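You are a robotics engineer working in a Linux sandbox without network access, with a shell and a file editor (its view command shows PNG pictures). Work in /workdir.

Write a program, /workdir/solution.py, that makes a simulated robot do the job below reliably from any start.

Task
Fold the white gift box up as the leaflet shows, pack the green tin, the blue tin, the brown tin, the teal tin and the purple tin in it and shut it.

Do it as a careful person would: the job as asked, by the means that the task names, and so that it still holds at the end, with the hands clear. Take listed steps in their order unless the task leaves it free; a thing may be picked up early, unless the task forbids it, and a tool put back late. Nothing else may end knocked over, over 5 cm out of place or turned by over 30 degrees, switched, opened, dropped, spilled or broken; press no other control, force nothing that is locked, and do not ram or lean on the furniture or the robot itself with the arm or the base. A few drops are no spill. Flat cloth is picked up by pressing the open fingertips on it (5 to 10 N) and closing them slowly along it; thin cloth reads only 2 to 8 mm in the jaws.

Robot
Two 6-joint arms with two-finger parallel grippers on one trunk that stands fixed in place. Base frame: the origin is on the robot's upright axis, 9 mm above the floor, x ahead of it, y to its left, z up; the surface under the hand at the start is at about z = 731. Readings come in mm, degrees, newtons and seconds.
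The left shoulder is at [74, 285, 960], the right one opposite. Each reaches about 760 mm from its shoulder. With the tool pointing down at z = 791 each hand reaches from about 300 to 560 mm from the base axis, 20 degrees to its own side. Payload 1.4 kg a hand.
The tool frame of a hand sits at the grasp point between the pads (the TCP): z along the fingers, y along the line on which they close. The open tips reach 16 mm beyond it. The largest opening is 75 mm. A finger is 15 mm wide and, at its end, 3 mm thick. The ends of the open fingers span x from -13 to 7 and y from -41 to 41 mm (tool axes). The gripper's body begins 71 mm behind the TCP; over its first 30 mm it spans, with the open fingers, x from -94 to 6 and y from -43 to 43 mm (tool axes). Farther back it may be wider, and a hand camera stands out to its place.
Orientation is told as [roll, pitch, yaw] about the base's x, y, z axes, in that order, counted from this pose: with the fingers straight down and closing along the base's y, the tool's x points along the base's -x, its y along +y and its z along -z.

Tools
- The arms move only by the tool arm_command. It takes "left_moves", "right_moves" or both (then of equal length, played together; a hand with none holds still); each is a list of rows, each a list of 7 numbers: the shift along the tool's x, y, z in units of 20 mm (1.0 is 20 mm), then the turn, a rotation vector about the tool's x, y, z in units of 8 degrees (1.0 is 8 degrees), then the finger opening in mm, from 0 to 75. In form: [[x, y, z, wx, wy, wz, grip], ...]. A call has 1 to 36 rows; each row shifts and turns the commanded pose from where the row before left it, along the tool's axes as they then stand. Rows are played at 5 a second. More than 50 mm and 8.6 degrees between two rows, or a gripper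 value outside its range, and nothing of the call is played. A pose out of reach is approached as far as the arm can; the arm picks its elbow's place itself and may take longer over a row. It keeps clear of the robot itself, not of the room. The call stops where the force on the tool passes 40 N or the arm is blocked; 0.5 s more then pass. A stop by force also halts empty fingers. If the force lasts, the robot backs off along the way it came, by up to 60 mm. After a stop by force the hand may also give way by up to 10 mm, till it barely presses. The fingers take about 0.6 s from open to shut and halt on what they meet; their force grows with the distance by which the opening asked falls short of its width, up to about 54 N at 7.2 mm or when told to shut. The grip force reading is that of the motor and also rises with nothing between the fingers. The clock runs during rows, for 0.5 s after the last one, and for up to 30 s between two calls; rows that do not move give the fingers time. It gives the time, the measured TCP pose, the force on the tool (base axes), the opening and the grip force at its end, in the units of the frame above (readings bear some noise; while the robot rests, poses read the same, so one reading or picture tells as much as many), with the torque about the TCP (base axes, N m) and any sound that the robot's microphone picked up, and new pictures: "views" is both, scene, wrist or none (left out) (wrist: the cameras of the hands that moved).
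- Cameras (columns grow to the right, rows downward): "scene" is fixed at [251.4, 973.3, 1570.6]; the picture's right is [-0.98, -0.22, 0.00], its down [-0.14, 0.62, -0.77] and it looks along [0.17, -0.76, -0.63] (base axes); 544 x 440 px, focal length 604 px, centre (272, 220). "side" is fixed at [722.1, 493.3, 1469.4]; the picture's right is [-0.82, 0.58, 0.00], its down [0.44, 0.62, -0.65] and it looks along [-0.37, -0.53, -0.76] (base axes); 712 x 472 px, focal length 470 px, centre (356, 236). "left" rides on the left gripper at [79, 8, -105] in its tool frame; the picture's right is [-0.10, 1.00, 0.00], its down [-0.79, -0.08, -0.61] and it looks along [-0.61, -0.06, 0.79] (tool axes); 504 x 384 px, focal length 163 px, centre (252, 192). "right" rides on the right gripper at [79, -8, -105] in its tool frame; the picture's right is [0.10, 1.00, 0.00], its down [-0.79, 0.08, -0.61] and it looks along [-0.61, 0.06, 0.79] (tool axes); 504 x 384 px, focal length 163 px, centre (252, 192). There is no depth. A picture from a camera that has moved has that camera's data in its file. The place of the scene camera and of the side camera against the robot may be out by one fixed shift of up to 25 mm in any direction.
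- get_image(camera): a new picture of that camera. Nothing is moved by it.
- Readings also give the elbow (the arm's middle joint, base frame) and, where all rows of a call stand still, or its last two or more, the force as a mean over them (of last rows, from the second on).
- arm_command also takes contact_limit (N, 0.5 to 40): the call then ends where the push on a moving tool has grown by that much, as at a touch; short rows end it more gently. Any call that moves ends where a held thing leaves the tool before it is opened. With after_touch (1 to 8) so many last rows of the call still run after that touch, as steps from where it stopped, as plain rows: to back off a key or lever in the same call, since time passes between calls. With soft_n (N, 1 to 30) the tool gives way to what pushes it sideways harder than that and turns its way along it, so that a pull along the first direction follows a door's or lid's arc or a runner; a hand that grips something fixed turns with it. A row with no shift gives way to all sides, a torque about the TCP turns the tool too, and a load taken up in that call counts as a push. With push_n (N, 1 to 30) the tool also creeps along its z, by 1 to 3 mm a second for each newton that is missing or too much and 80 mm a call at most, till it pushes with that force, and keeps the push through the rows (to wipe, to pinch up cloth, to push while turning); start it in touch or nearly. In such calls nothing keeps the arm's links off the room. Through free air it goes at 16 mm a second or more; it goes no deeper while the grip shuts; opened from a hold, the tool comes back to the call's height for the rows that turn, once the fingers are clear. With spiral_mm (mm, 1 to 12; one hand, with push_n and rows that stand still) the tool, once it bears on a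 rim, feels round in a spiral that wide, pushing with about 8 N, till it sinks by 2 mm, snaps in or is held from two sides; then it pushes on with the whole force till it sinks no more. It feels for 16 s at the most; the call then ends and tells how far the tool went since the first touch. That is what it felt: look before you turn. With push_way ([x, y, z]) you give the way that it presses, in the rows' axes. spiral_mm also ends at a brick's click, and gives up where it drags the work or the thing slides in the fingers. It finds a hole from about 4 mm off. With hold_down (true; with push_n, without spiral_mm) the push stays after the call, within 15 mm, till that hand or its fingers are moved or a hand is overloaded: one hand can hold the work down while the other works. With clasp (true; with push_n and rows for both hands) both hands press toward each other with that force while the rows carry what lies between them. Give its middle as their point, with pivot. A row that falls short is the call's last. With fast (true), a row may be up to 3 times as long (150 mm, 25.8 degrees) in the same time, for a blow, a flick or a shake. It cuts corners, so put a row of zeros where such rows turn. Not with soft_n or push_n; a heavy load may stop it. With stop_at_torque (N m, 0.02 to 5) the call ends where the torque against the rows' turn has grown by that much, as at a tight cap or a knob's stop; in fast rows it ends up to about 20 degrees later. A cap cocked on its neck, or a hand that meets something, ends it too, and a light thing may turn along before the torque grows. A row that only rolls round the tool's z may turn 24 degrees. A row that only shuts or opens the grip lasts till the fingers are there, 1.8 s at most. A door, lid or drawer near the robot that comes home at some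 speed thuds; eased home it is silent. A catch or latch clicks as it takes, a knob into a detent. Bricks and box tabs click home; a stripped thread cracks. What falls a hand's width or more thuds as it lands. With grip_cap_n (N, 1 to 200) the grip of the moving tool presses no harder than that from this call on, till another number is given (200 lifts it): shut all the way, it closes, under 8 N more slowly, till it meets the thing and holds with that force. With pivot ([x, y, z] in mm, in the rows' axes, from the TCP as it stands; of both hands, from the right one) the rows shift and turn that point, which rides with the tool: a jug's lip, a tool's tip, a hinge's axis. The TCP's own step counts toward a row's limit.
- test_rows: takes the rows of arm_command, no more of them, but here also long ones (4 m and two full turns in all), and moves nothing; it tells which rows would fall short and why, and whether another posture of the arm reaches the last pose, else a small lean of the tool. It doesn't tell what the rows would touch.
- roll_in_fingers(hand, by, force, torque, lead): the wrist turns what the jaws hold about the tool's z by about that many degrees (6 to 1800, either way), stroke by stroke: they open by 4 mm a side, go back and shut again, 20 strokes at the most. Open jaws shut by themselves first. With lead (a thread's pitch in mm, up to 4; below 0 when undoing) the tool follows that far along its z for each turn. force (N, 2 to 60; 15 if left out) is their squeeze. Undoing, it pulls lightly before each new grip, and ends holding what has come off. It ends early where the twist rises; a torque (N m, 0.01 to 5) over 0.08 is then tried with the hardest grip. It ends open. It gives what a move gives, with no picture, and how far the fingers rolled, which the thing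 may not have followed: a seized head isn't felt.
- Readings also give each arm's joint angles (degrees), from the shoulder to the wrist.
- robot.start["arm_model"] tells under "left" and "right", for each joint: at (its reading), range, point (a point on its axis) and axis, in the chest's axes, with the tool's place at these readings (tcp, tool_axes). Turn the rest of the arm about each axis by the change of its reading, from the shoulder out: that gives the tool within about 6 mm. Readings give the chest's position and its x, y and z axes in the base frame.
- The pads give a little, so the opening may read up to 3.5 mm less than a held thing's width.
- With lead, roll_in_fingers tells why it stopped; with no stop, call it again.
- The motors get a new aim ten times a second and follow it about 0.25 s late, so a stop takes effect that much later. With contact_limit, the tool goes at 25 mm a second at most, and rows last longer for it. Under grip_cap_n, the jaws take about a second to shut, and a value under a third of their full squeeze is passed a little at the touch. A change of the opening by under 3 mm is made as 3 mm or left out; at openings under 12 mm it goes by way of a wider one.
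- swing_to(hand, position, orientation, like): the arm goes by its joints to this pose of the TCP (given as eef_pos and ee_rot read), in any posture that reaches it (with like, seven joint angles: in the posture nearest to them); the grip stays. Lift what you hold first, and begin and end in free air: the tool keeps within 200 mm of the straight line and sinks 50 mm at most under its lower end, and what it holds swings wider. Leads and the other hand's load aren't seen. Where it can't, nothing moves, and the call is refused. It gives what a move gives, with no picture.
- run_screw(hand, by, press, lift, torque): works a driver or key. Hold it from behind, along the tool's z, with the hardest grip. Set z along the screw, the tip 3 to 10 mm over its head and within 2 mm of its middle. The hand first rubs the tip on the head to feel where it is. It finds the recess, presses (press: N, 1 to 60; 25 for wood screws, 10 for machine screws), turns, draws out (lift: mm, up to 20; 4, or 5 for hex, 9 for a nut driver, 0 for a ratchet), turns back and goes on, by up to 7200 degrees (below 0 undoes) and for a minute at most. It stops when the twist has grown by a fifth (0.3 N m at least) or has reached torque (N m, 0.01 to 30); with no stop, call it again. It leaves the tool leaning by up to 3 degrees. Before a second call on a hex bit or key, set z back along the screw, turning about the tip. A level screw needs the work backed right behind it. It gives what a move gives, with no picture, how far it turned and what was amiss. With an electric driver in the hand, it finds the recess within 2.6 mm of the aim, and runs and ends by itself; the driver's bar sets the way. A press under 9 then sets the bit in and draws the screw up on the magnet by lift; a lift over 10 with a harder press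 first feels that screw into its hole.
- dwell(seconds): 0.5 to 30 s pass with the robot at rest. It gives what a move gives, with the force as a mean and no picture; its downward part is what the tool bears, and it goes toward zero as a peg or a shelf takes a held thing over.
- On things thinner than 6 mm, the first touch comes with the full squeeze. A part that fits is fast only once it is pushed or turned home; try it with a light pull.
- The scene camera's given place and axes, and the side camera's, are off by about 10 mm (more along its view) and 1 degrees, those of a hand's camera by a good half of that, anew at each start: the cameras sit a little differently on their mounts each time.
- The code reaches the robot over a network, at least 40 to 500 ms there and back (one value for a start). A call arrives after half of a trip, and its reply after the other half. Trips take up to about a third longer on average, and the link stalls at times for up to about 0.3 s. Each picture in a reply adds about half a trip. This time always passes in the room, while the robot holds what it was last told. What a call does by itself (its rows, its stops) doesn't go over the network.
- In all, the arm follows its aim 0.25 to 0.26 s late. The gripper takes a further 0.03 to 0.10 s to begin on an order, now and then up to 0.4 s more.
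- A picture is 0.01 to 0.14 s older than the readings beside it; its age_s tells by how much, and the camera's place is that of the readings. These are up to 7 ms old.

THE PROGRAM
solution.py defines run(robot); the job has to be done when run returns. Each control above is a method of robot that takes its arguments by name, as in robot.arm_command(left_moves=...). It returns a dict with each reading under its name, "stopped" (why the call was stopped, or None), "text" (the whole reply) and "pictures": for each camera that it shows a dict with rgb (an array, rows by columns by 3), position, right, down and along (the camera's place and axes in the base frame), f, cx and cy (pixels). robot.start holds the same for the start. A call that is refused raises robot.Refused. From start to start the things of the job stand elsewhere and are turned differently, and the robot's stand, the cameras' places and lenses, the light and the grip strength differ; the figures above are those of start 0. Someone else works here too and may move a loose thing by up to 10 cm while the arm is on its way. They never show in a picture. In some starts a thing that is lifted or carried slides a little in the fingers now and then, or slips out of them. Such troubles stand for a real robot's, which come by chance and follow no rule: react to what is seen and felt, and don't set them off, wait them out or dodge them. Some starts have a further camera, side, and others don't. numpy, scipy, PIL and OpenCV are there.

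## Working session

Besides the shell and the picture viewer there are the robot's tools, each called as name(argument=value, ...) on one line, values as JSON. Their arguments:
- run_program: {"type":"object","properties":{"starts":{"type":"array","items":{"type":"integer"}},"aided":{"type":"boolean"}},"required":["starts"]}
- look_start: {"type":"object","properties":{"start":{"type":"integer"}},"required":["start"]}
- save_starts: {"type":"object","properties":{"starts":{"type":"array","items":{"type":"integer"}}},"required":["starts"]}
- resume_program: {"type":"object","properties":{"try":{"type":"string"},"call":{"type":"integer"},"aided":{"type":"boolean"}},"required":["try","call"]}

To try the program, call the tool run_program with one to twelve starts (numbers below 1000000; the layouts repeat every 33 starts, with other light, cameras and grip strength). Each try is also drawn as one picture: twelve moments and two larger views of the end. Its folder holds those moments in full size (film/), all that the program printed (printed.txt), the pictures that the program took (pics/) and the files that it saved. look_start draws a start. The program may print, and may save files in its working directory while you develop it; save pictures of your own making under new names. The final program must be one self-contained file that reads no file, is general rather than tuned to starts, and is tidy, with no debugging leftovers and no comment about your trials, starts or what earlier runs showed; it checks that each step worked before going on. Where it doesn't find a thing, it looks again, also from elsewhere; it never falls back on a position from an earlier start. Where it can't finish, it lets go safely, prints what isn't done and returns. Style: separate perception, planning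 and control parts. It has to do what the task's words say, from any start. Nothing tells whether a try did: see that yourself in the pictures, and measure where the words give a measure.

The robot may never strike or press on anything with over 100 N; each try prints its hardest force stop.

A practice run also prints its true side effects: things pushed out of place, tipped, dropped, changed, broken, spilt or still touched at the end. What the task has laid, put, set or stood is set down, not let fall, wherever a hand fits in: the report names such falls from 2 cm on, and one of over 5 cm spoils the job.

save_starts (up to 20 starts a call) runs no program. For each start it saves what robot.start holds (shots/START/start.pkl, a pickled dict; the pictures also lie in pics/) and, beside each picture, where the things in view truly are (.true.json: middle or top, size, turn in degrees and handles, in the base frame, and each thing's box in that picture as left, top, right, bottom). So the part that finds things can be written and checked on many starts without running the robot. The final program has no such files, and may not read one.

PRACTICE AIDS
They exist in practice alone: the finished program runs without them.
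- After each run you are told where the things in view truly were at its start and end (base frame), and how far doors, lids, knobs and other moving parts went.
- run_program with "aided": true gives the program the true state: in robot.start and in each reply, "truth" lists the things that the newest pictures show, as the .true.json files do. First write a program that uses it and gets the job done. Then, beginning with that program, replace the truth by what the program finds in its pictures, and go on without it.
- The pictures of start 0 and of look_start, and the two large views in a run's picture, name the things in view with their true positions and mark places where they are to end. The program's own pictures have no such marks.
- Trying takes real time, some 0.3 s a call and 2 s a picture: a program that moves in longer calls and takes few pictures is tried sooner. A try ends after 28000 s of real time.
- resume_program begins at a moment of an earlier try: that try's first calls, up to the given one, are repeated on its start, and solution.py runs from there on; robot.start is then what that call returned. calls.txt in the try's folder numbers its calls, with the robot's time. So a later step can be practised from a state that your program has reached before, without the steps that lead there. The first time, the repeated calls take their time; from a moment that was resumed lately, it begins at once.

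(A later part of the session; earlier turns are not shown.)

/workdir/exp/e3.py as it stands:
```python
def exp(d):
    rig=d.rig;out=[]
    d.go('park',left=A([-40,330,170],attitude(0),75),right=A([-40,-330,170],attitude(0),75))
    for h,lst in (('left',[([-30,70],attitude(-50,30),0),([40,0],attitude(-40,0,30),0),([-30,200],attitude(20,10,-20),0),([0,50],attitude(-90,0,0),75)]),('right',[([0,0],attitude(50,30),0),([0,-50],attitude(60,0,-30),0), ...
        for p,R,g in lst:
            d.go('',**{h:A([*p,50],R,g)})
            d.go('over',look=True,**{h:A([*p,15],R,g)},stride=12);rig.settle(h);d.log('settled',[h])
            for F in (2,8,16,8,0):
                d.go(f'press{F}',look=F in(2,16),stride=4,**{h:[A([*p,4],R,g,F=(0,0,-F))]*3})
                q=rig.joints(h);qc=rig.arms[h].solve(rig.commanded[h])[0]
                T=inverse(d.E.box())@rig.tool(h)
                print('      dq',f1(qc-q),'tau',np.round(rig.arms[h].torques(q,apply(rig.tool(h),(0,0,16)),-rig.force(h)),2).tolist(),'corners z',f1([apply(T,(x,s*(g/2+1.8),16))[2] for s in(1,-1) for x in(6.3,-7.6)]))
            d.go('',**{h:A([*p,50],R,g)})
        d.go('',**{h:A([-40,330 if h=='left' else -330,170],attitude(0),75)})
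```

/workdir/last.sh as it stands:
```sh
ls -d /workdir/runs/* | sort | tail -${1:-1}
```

```bash
cd /workdir; head -n -1 $(./last.sh)/printed.txt | sed 's/aim\[[^]]*\]//' | paste -sd'\n' | sed -z 's/\n      dq/ dq/g' | sed 's/ 733 -9 0//; s/corners z/z/'
```

```text
1 park | l  at[-40.8 330.1 169.1] F[-4 -1 -1] g75 | r aim[-40 -330 170] at[-39.5 -329.1 170.0] F[1 1 0] g75 [331 12] 
4 over | l  at[-29.4 74.5 14.6] F[-1 1 2] g0 [331 12] 
6 settled | l  at[-29.1 71.1 14.3] F[-1 0 0] g0 [331 12] 
8 press2 | l  at[-31.7 72.0 7.2] F[-3 3 8] g0 [331 12]  dq [0.1 1.8 0.0 -0.6 -0.1 -0.0] tau [0.48, 1.68, -0.14, -0.28, -0.11, -0.0] z [4.0 11.0 4.0 11.0]
9 press8 | l  at[-32.2 72.1 6.4] F[-4 4 16] g0 [331 12]  dq [0.2 3.1 0.9 -0.0 0.4 0.0] tau [0.27, 3.81, 0.82, 0.02, 0.15, -0.05] z [3.3 10.2 3.3 10.2]
11 press16 | l  at[-31.7 72.0 6.8] F[-4 4 24] g0 [331 12]  dq [0.1 5.0 1.1 2.5 0.9 -0.3] tau [0.41, 6.18, 2.42, 0.76, 0.2, -0.02] z [3.6 10.7 3.6 10.7]
12 press8 | l  at[-31.3 71.8 7.1] F[-4 3 15] g0 [331 12]  dq [0.3 3.2 0.3 1.3 0.7 -0.1] tau [0.12, 3.75, 1.05, 0.2, 0.22, -0.06] z [3.9 10.9 3.9 10.9]
13 press0 | l  at[-30.7 71.5 8.3] F[-1 1 4] g0 [331 12]  dq [0.4 1.6 -0.6 -0.2 0.2 0.0] tau [0.12, 0.98, 0.2, 0.0, 0.01, -0.01] z [5.1 12.1 5.1 12.2]
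17 over | l  at[39.2 -0.6 12.3] F[-1 1 0] g0 [331 12] 
20 settled | l  at[43.3 -0.9 13.9] F[-0 -0 -1] g0 [331 12] 
22 press2 | l  at[40.0 -0.0 5.0] F[2 -3 2] g0 [331 12]  dq [0.0 0.7 0.5 -0.5 -0.7 -0.3] tau [-0.54, 1.37, 1.41, 0.68, -0.04, -0.0] z [5.9 5.9 4.1 4.1]
23 press8 | l  at[38.8 -0.7 3.8] F[-0 2 6] g0 [331 12]  dq [-0.2 2.2 1.2 -1.1 -3.0 0.3] tau [0.66, 2.08, 0.44, -0.75, -0.72, 0.2] z [4.7 4.7 2.9 2.9]
25 press16 | l  at[40.4 0.0 4.2] F[2 -1 12] g0 [331 12]  dq [-0.2 4.0 2.8 -2.2 -6.0 1.0] tau [0.15, 5.28, 2.62, -0.34, -1.16, 0.31] z [5.2 5.1 3.4 3.3]
26 press8 | l  at[40.2 -0.3 5.1] F[2 -2 7] g0 [331 12]  dq [-0.2 2.5 1.1 -1.0 -4.0 0.7] tau [-0.24, 3.67, 2.38, 0.35, -0.66, 0.17] z [6.0 6.1 4.2 4.2]
27 press0 | l  at[41.5 0.5 6.9] F[1 -1 1] g0 [331 12]  dq [-0.2 0.3 0.3 -0.4 -1.1 -0.0] tau [-0.02, 0.65, 0.69, 0.33, -0.12, 0.02] z [7.8 7.8 6.0 6.0]
31 over | l  at[-37.0 199.8 16.4] F[0 -1 1] g0 [331 12] 
34 settled | l  at[-34.9 200.6 15.2] F[0 0 -1] g0 [331 12] 
36 press2 | l  at[-29.4 202.0 5.8] F[-4 0 4] g0 [331 12]  dq [0.2 1.0 -0.3 -0.8 0.4 -0.1] tau [-0.04, 0.3, -0.99, -0.76, 0.21, -0.0] z [4.2 6.5 5.4 7.7]
37 press8 | l  at[-30.1 202.8 4.9] F[-2 1 9] g0 [331 12]  dq [0.5 2.1 0.1 -0.5 2.2 -0.4] tau [0.31, 2.03, 0.55, -0.24, 0.35, -0.06] z [3.2 5.5 4.4 6.7]
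39 press16 | l  at[-29.3 202.1 5.1] F[-2 2 18] g0 [331 12]  dq [0.4 3.5 1.1 -0.3 4.3 -0.9] tau [0.38, 4.28, 1.83, -0.04, 0.86, -0.18] z [3.4 5.7 4.6 6.9]
40 press8 | l  at[-28.7 201.9 5.6] F[-1 3 12] g0 [331 12]  dq [0.4 2.1 0.5 -0.5 2.4 -0.7] tau [0.69, 2.92, 1.53, 0.16, 0.3, -0.07] z [3.9 6.2 5.1 7.5]
41 press0 | l  at[-28.3 201.1 6.9] F[-1 2 3] g0 [331 12]  dq [0.4 0.8 -0.3 -0.9 0.2 -0.2] tau [0.5, 0.49, 0.02, -0.13, -0.16, 0.05] z [5.2 7.5 6.5 8.8]
45 over | l  at[0.1 48.4 14.0] F[0 -0 1] g75 [331 12] 
45 settled | l  at[0.1 48.4 14.0] F[0 -0 1] g75 [331 12] 
47 press2 | l  at[-3.7 50.9 5.2] F[-2 1 5] g74 [331 12]  dq [-0.2 1.3 0.1 -0.6 -0.5 0.0] tau [0.07, 1.07, -0.14, -0.67, -0.16, -0.08] z [5.2 5.1 5.4 5.3]
48 press8 | l  at[-4.3 51.0 4.4] F[-2 1 10] g74 [331 12]  dq [-0.2 2.7 0.5 -0.7 -1.5 -0.2] tau [-0.1, 2.73, 0.48, -0.98, -0.25, -0.12] z [4.2 4.1 4.7 4.6]
50 press16 | l  at[-3.6 50.7 4.8] F[-2 1 15] g74 [331 12]  dq [-0.2 4.6 1.4 -1.0 -2.8 -0.2] tau [-0.15, 4.83, 1.66, -0.99, -0.44, -0.11] z [4.7 4.6 5.0 4.9]
51 press8 | l  at[-3.2 50.8 5.4] F[-2 0 11] g74 [331 12]  dq [-0.2 2.8 0.9 -0.9 -1.9 -0.2] tau [-0.44, 3.16, 0.9, -0.81, -0.12, -0.12] z [5.3 5.2 5.6 5.5]
52 press0 | l  at[-2.7 51.3 6.4] F[-3 1 1] g75 [331 12]  dq [-0.2 0.9 -0.0 -0.7 -0.6 0.1] tau [-0.18, -0.15, -0.89, -0.71, 0.1, -0.12] z [6.4 6.3 6.6 6.4]
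57 over | r  at[-7.0 -4.4 9.3] F[0 0 2] g0 [331 12] 
59 settled | r  at[-4.5 0.4 15.1] F[-2 -3 0] g0 [331 12] 
61 press2 | r  at[-0.4 1.9 7.5] F[-1 -2 4] g0 [333 13]  dq [-0.0 1.0 0.4 -0.6 0.3 -0.1] tau [-0.18, 1.05, 0.03, -0.16, 0.11, -0.01] z [4.4 11.4 4.3 11.3]
62 press8 | r  at[-0.2 0.9 6.9] F[-3 -2 10] g0 [333 13]  dq [-0.1 2.9 0.8 0.6 0.5 0.1] tau [-0.44, 3.41, 1.13, 0.13, 0.27, -0.05] z [3.7 10.7 3.7 10.7]
64 press16 | r  at[-0.5 1.9 6.9] F[-4 -4 21] g0 [333 13]  dq [-0.1 5.0 2.0 1.8 0.4 0.0] tau [-0.44, 7.08, 2.77, 0.58, 0.35, -0.07] z [3.7 10.7 3.7 10.7]
65 press8 | r  at[-1.4 3.3 7.8] F[-3 -3 10] g0 [333 13]  dq [-0.5 2.9 1.1 0.6 0.2 -0.3] tau [-0.27, 3.17, 0.77, -0.05, 0.19, -0.03] z [4.6 11.7 4.6 11.6]
66 press0 | r  at[-0.8 3.9 9.0] F[-1 -1 3] g0 [333 13]  dq [-0.4 0.7 -0.3 -0.4 0.2 -0.2] tau [-0.22, 0.94, 0.08, -0.11, 0.12, -0.02] z [5.8 12.9 5.8 12.8]
70 over | r  at[0.6 -50.1 11.6] F[0 -1 1] g0 [333 13] 
71 settled | r  at[0.1 -50.4 15.5] F[-0 1 -2] g0 [333 13] 
73 press2 | r  at[-1.6 -51.0 5.5] F[0 1 4] g0 [333 13]  dq [-0.1 1.2 0.2 -0.6 -0.6 -0.0] tau [-0.27, 1.59, 1.06, 0.12, -0.2, 0.03] z [4.6 4.6 6.4 6.4]
74 press8 | r  at[-2.5 -51.2 4.8] F[-0 -2 8] g0 [333 13]  dq [-0.0 2.5 0.7 -1.2 -2.6 0.5] tau [0.31, 2.57, 0.61, -0.81, -0.67, 0.14] z [3.9 3.8 5.7 5.6]
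76 press16 | r  at[-1.5 -50.9 5.0] F[-0 -1 14] g0 [333 13]  dq [0.0 4.1 2.1 -2.5 -5.2 1.1] tau [0.13, 4.82, 1.65, -1.07, -1.06, 0.2] z [4.2 4.0 6.0 5.8]
77 press8 | r  at[-0.8 -51.0 6.0] F[-0 0 8] g0 [333 13]  dq [0.0 2.3 1.4 -1.8 -3.2 0.7] tau [-0.24, 2.74, 1.16, -0.41, -0.46, 0.09] z [5.2 5.0 7.0 6.8]
78 press0 | r  at[0.1 -50.9 7.0] F[-0 -0 1] g0 [333 13]  dq [0.0 0.4 0.5 -1.0 -0.7 0.3] tau [-0.08, 0.38, 0.06, -0.15, -0.05, 0.01] z [6.1 6.0 8.0 7.8]
82 over | r  at[-2.1 -49.9 13.1] F[-1 -1 0] g75 [333 13] 
85 settled | r  at[-2.1 -50.5 13.9] F[-2 -3 0] g75 [333 13] 
87 press2 | r  at[-1.6 -50.9 5.3] F[-1 -0 4] g75 [333 13]  dq [-0.1 0.8 0.3 -0.9 0.1 -0.3] tau [-0.09, 1.46, 0.48, -0.34, -0.0, -0.04] z [5.6 5.5 5.1 5.0]
88 press8 | r  at[-1.9 -51.2 4.9] F[-2 -1 8] g75 [333 13]  dq [-0.2 2.1 1.2 -1.3 -0.4 -0.4] tau [-0.46, 2.42, 0.44, -0.89, 0.15, -0.11] z [5.3 5.2 4.7 4.5]
90 press16 | r  at[-1.6 -50.9 5.0] F[1 2 16] g75 [333 13]  dq [-0.2 4.1 2.0 -1.7 -0.8 -0.4] tau [-0.25, 6.42, 3.71, 0.01, -0.07, -0.01] z [5.2 5.1 4.8 4.7]
91 press8 | r  at[-1.6 -50.4 5.5] F[2 3 10] g75 [333 13]  dq [-0.2 2.4 0.9 -0.9 -0.4 -0.5] tau [-0.14, 4.07, 2.78, 0.4, -0.05, 0.04] z [5.7 5.7 5.4 5.3]
92 press0 | r  at[-1.2 -50.3 5.9] F[-0 1 2] g75 [333 13]  dq [-0.2 0.4 0.0 -0.5 0.1 -0.4] tau [-0.38, 0.85, 0.66, 0.16, 0.16, -0.01] z [6.2 6.1 5.8 5.7]
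```

```bash
cd /workdir && ls -la . src exp && cat mk.sh && cat src/a_geom.py src/b_arm.py src/c_box.py
```

```text
.:
total 100
drwxr-xr-x 10 agent agent  4096 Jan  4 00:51 .
drwxr-xr-x 22 root  root   4096 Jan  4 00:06 ..
drwxr-xr-x  2 agent agent  4096 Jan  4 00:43 data
-rw-r--r--  1 agent agent   799 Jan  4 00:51 dev.py
drwxr-xr-x  2 agent agent  4096 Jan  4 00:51 exp
-rwxr-xr-x  1 agent agent    45 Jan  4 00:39 last.sh
-rwxr-xr-x  1 agent agent    68 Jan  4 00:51 mk.sh
-rw-r--r--  1 agent agent   534 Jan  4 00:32 mont.py
drwxr-xr-x  2 agent agent  4096 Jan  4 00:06 pics
drwxr-xr-x  9 agent agent  4096 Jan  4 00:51 runs
drwxr-xr-x 34 agent agent  4096 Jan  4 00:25 shots
-rw-r--r--  1 agent agent 43623 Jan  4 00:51 solution.py
drwxr-xr-x  2 agent agent  4096 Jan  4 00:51 src
drwxr-xr-x  3 agent agent  4096 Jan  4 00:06 start0
drwxr-xr-x  2 agent agent  4096 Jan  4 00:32 v

exp:
total 32
drwxr-xr-x  2 agent agent 4096 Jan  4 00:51 .
drwxr-xr-x 10 agent agent 4096 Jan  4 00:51 ..
-rw-r--r--  1 agent agent  821 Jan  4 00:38 e1.py
-rw-r--r--  1 agent agent 1417 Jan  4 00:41 e2.py
-rw-r--r--  1 agent agent 1139 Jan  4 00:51 e3.py
-rw-r--r--  1 agent agent 2848 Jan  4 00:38 lib0.py
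-rw-r--r--  1 agent agent 3085 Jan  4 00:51 lib1.py
-rw-r--r--  1 agent agent  148 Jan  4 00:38 tail.py

src:
total 52
drwxr-xr-x  2 agent agent  4096 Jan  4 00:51 .
drwxr-xr-x 10 agent agent  4096 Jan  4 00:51 ..
-rw-r--r--  1 agent agent  2791 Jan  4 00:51 a_geom.py
-rw-r--r--  1 agent agent  7557 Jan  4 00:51 b_arm.py
-rw-r--r--  1 agent agent  3068 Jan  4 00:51 c_box.py
-rw-r--r--  1 agent agent 20437 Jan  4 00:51 d_see.py
-rw-r--r--  1 agent agent  5546 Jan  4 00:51 f_ctl.py
cd /workdir; cat src/[a-f]_*.py exp/lib1.py exp/$1.py > solution.py
from types import SimpleNamespace

import cv2
import numpy as np
from scipy.spatial.transform import Rotation

HANDS = ("left", "right")
EX, EY, EZ = np.eye(3)


# ---------------------------------------------------------------------------
# Geometry
# ---------------------------------------------------------------------------

def vec(*values):
    return np.array(values, float)


def unit(v):
    v = np.asarray(v, float)
    return v / np.maximum(np.linalg.norm(v, axis=-1, keepdims=True), 1e-12)


def turn(axis, degrees):
    """Rotation matrix about an axis."""
    return Rotation.from_rotvec(unit(axis) * np.radians(degrees)).as_matrix()


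def pose(rotation=None, position=(0, 0, 0)):
    result = np.eye(4)
    if rotation is not None:
        result[:3, :3] = rotation
    result[:3, 3] = position
    return result


def twist(values):
    """Pose from a shift (mm) and a rotation vector (degrees)."""
    return pose(Rotation.from_rotvec(np.radians(values[3:])).as_matrix(), values[:3])


def inverse(frame):
    return pose(frame[:3, :3].T, -frame[:3, :3].T @ frame[:3, 3])


def apply(frame, points):
    return np.asarray(points, float) @ frame[:3, :3].T + frame[:3, 3]


def about(point, axis, degrees):
    """Rigid motion that turns about an axis through a point."""
    rotation = turn(axis, degrees)
    return pose(rotation, np.asarray(point, float) - rotation @ point)


def rotation_between(a, b):
    """Rotation vector (degrees, in a's axes) from pose a to pose b."""
    return np.degrees(Rotation.from_matrix(a[:3, :3].T @ b[:3, :3]).as_rotvec())


def blend(a, b, share):
    rotation = a[:3, :3] @ Rotation.from_rotvec(np.radians(rotation_between(a, b)) * share).as_matrix()
    return pose(rotation, a[:3, 3] + share * (b[:3, 3] - a[:3, 3]))


def heading(degrees):
    return vec(np.cos(np.radians(degrees)), np.sin(np.radians(degrees)), 0)


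def azimuth(v):
    return float(np.degrees(np.arctan2(v[1], v[0])))


def wrap(degrees):
    return (degrees + 180) % 360 - 180


def attitude(facing, pitch=0.0, roll=0.0):
    """Tool axes: fingers down and camera looking toward `facing`, then the
    fingers swung forward by `pitch` and to the hand's left by `roll`."""
    return turn(EZ, facing) @ turn(EX, roll) @ turn(EY, -pitch) @ np.diag([-1.0, 1, -1])


def tool_at(point, rotation, spot=(0, 0, 16)):
    """Tool pose that puts a spot of the hand (tool axes) on a point."""
    return pose(rotation, np.asarray(point, float) - rotation @ np.asarray(spot, float))


def steps_between(a, b, millimetres, degrees):
    """How many steps of at most that size lead from one pose to the other."""
    return int(max(1, np.ceil(np.linalg.norm(b[:3, 3] - a[:3, 3]) / millimetres),
                   np.ceil(np.linalg.norm(rotation_between(a, b)) / degrees)))


# ---------------------------------------------------------------------------
# Robot model
# ---------------------------------------------------------------------------

FINGER_END = 16.0
OPEN = 75.0


def finger_spot(side, gap, x=0.0, z=FINGER_END):
    """A point on the pad of the finger on the tool's +y (1) or -y (-1) side."""
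    return vec(x, side * gap / 2, z)


class ArmModel:
    """Closed-form kinematics and a hull of spheres for one arm."""

    JOINTS = [0, 1, 3, 4, 5, 6]
    FINGER_HULL = np.array([
        (1, 1, 10, 5), (0, 2, 1, 7), (-1, 3, -12, 8), (-15, 3, -12, 7), (-1, 6, -27, 9),
        (-16, 6, -27, 9), (-30, 5, -27, 8), (-3, 9, -44, 12), (-24, 9, -44, 12), (-46, 8, -44, 11),
        (-4, 11, -60, 14), (-30, 11, -60, 14), (-55, 11, -58, 13), (-76, 10, -58, 12)], float)
    BODY_HULL = np.array(
        [(x, y, -76, 19) for x in (-12, -45, -78) for y in (-30, 0, 30)]
        + [(-44, 0, z, 32) for z in (-100, -125, -150, -175)] + [(-82, 0, -98, 18)], float)

    def __init__(self, name, start):
        model = start["arm_model"][name]
        at = np.array(model["at"])[self.JOINTS]
        points = np.array(model["point"])[self.JOINTS] + start["chest position"]
        axes = np.array(model["axis"])[self.JOINTS]
        tool = pose(Rotation.from_matrix(np.array(model["tool_axes"]).T).as_matrix(),
                    np.add(model["tcp"], start["chest position"]))
        self.limits = np.array(model["range"])[self.JOINTS]
        self.mirror = np.sign(axes[0, 2])
        self.base = vec(*points[0, :2], points[1, 2])
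        out = heading(self.mirror * at[0])
        forearm = points[3] - points[2]
        wrist = points[5] + axes[5] * ((points[4] - points[5]) @ axes[5])
        self.shoulder = (points[1] - self.base) @ out
        self.upper = np.linalg.norm(points[2] - points[1])
        self.fore = np.linalg.norm(forearm)
        self.crank = at[1] + at[2] - np.degrees(np.arctan2(forearm @ out, forearm[2]))
        self.link = np.linalg.norm(wrist - points[3])
        self.wrist = apply(inverse(tool), wrist)
        self.camera = inverse(tool_reading(start, name)) @ camera_pose(start["pictures"][name])

    @staticmethod
    def _pitched(out, degrees):
        a = np.radians(degrees)[..., None]
        return np.sin(a) * out + np.cos(a) * EZ

    def _plane(self, q1):
        a = np.radians(self.mirror * q1)
        return (np.stack([np.cos(a), np.sin(a), 0 * a], -1), np.stack([-np.sin(a), np.cos(a), 0 * a], -1))

    def chain(self, q):
        """Tool pose, and a point on and the direction of each joint's axis."""
        q = np.asarray(q, float)
        out, across = self._plane(q[..., 0])
        pitch = q[..., 1:4].sum(-1)
        shoulder = self.base + self.shoulder * out
        elbow = shoulder + self.upper * self._pitched(out, q[..., 1])
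        knuckle = elbow + self.fore * self._pitched(out, q[..., 1] + q[..., 2] - self.crank)
        along, back = self._pitched(out, pitch), self._pitched(out, pitch + 90)
        wrist = knuckle + self.link * along
        swing = np.radians(self.mirror * (q[..., 4] - 90))[..., None]
        spin = np.radians(self.mirror * q[..., 5])[..., None]
        z = np.cos(swing) * along - np.sin(swing) * across
        x = np.cos(spin) * back + np.sin(spin) * np.cross(z, back)
        tool = np.zeros(q.shape[:-1] + (4, 4))
        tool[..., :3, :3] = np.stack([x, np.cross(z, x), z], -1)
        tool[..., :3, 3] = wrist - tool[..., :3, :3] @ self.wrist
        tool[..., 3, 3] = 1
        points = np.stack([self.base + 0 * out, shoulder, elbow, knuckle, wrist, wrist], -2)
        axes = np.stack([self.mirror * EZ + 0 * out, across, across, across, self.mirror * back, self.mirror * z], -2)
        return tool, points, axes

    def solve(self, tool):
        """Joint angles for tool poses, and how far (mm or degrees) they stay within reach."""
        wrist = tool[..., :3, 3] + tool[..., :3, :3] @ self.wrist - self.base
        q1 = self.mirror * np.degrees(np.arctan2(wrist[..., 1], wrist[..., 0]))
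        out, across = self._plane(q1)
        x, z = tool[..., :3, 0], tool[..., :3, 2]
        q5 = 90 - self.mirror * np.degrees(np.arcsin(np.clip((z * across).sum(-1), -1, 1)))
        pitch = np.degrees(np.arctan2((z * out).sum(-1), z[..., 2])) % 360
        back = self._pitched(out, pitch + 90)
        q6 = self.mirror * np.degrees(np.arctan2((x * np.cross(z, back)).sum(-1), (x * back).sum(-1)))
        knuckle = wrist - self.link * self._pitched(out, pitch) - self.shoulder * out
        span = np.linalg.norm(knuckle, axis=-1)
        bend = np.arccos(np.clip((span ** 2 - self.upper ** 2 - self.fore ** 2) / (2 * self.upper * self.fore), -1, 1))
        q2 = np.degrees(np.arctan2((knuckle * out).sum(-1), knuckle[..., 2])
                        - np.arctan2(self.fore * np.sin(bend), self.upper + self.fore * np.cos(bend)))
        q3 = np.degrees(bend) + self.crank
        q = np.stack([q1, q2, q3, pitch - q2 - q3, q5, q6], -1)
        margin = np.minimum(q - self.limits[:, 0], self.limits[:, 1] - q).min(-1)
        return q, np.minimum(margin, self.upper + self.fore - span)

    def torques(self, q, point, force):
        """Joint torques (N m) that make a point of the hand push with a force."""
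        _, points, axes = self.chain(q)
        return np.cross(axes, point - points) @ force / 1000

    def weight_torques(self, q):
        tool, points, axes = self.chain(q)
        masses = [(1, 1.4, (points[1] + points[2]) / 2), (2, 1.0, (points[2] + points[3]) / 2),
                  (3, 0.5, points[4] - 45 * axes[4]), (4, 1.0, apply(tool, (-42, 0, -115)))]
        total = np.zeros(6)
        for link, mass, centre in masses:
            total[:link + 1] -= np.cross(axes, centre - points)[:link + 1, 2] * mass * 0.00981
        return total

    def hand_hull(self, gap):
        """Spheres (x, y, z, radius) in tool axes: fingers, body and camera."""
        finger = self.FINGER_HULL + (0, gap / 2, 0, 0)
        lens = self.camera[:3, 3] - 12 * self.camera[:3, 2]
        rod = [(x, lens[1] / 2, lens[2], 9) for x in np.arange(-5, lens[0] - 15, 17)]
        return np.vstack([finger, finger * (1, -1, 1, 1), self.BODY_HULL, rod, [(*lens, 19)]])

    def hull(self, tool, gap):
        """Centres and radii of spheres around the hand (first) and the arm."""
        hand = self.hand_hull(gap)
        _, points, axes = self.chain(self.solve(tool)[0])
        shoulder, elbow, knuckle, wrist = (points[..., i, :] for i in (1, 2, 3, 4))
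        lift = np.cross(unit(knuckle - elbow), axes[..., 1, :])
        arm = [(wrist - 62 * axes[..., 4, :], 36), ((wrist + knuckle) / 2 - 25 * axes[..., 4, :], 34),
               (knuckle, 42), (elbow, 48), (elbow + 50 * lift, 42)]
        arm += [(knuckle + t * (elbow + 58 * lift - knuckle), 34) for t in (0.17, 0.34, 0.5, 0.67, 0.84)]
        arm += [(shoulder + t * (elbow - shoulder), 42) for t in (0.2, 0.4, 0.6, 0.8)]
        centres = np.einsum("...ij,kj->...ki", tool[..., :3, :3], hand[:, :3]) + tool[..., None, :3, 3]
        return (np.concatenate([centres, np.stack([c for c, _ in arm], -2)], -2),
                np.r_[hand[:, 3], [r for _, r in arm]])


def tool_reading(reply, name):
    rotation = Rotation.from_euler("xyz", reply[name + "_ee_rot"], degrees=True).as_matrix()
    return pose(rotation @ np.diag([-1.0, 1, -1]), reply[name + "_eef_pos"])


def camera_pose(picture):
    axes = np.column_stack([picture["right"], picture["down"], picture["along"]])
    return pose(Rotation.from_matrix(axes).as_matrix(), picture["position"])


# ---------------------------------------------------------------------------
# Box model.  Box axes: origin on the bench under the middle of the floor,
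# y from the front wall toward the lid, z up.
# ---------------------------------------------------------------------------

CARD = 3.0
HALF_WIDTH, HALF_DEPTH, WALL = 91.5, 96.5, 43.0
EAR_HINGE, LID_HINGE, FLAP_HINGE, WING_HINGE = 93.3, 139.5, 322.7, 87.7


class Panel:
    """A stiff piece of the blank. Its outline runs anticlockwise as it lies flat;
    the last edge (last corner to first) is the crease that joins it to its parent."""

    def __init__(self, parent, outline, free_edges):
        self.parent = parent
        self.outline = np.array([(x, y, CARD / 2) for x, y in outline])
        self.free_edges = free_edges
        self.hinge = (self.outline[0] + self.outline[-1]) / 2
        self.axis = unit(self.outline[0] - self.outline[-1])

    def mirrored(self, parent):
        last = len(self.outline) - 2
        return Panel(parent, [(-x, y) for x, y, _ in self.outline[::-1]], [last - i for i in self.free_edges])


def both_halves(half):
    return half + [(-x, y) for x, y in half[::-1]]


def cut_blank():
    side = Panel("floor", [(91.5, -93.3), (135, -93.3), (135, 93.3), (91.5, 93.3)], [1])
    front_ear = Panel("side+", [(95.2, -93.3), (95.2, -149.3), (123, -149.3), (133.4, -129.5), (133.4, -93.3)], [0, 1, 2, 3])
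    back_ear = Panel("side+", [(133.4, 93.3), (133.4, 124), (123.3, 144), (95.2, 144), (95.2, 93.3)], [0, 1, 2, 3])
    wing = Panel("lid", [(87.7, 145), (102, 152.5), (113, 165), (123.3, 184), (123.3, 304), (87.7, 319)], [0, 1, 2, 3, 4])
    return {
        "floor": Panel(None, both_halves([(91.5, -96.5), (91.5, 96.5)]), []),
        "side+": side, "side-": side.mirrored("floor"),
        "front ear+": front_ear, "front ear-": front_ear.mirrored("side-"),
        "back ear+": back_ear, "back ear-": back_ear.mirrored("side-"),
        "front": Panel("floor", both_halves([(-93.3, -96.5), (-93.3, -139.5)]), [0, 2]),
        "rim": Panel("front", both_halves([(-89.5, -139.5), (-89.5, -146.3)]), [0, 2]),
        "inner": Panel("rim", both_halves([(-89.5, -146.3), (-87.3, -187), (-68, -187), (-66, -190.3), (-35, -190.3),
                                           (-33, -187)]), [0, 1, 3, 5, 7, 9, 10]),
        "back": Panel("floor", both_halves([(91.5, 96.5), (91.5, 139.5)]), [0, 2]),
        "lid": Panel("back", both_halves([(87.7, 139.5), (87.7, 322.7)]), []),
        "wing+": wing, "wing-": wing.mirrored("lid"),
        "flap": Panel("lid", both_halves([(83, 322.7), (71, 358)]), [0, 1, 2]),
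    }


PANELS = cut_blank()
CREASES = [name for name in PANELS if name != "floor"]
SLOTS = [(-69, -32, -92.2, -87.8), (32, 69, -92.2, -87.8)]


def panel_frames(angles):
    """Where each panel of the flat blank has gone, given the crease angles."""
    frames = {"floor": np.eye(4)}
    for name in CREASES:
        panel = PANELS[name]
        frames[name] = frames[panel.parent] @ about(panel.hinge, panel.axis, angles.get(name, 0.0))
    return frames
```

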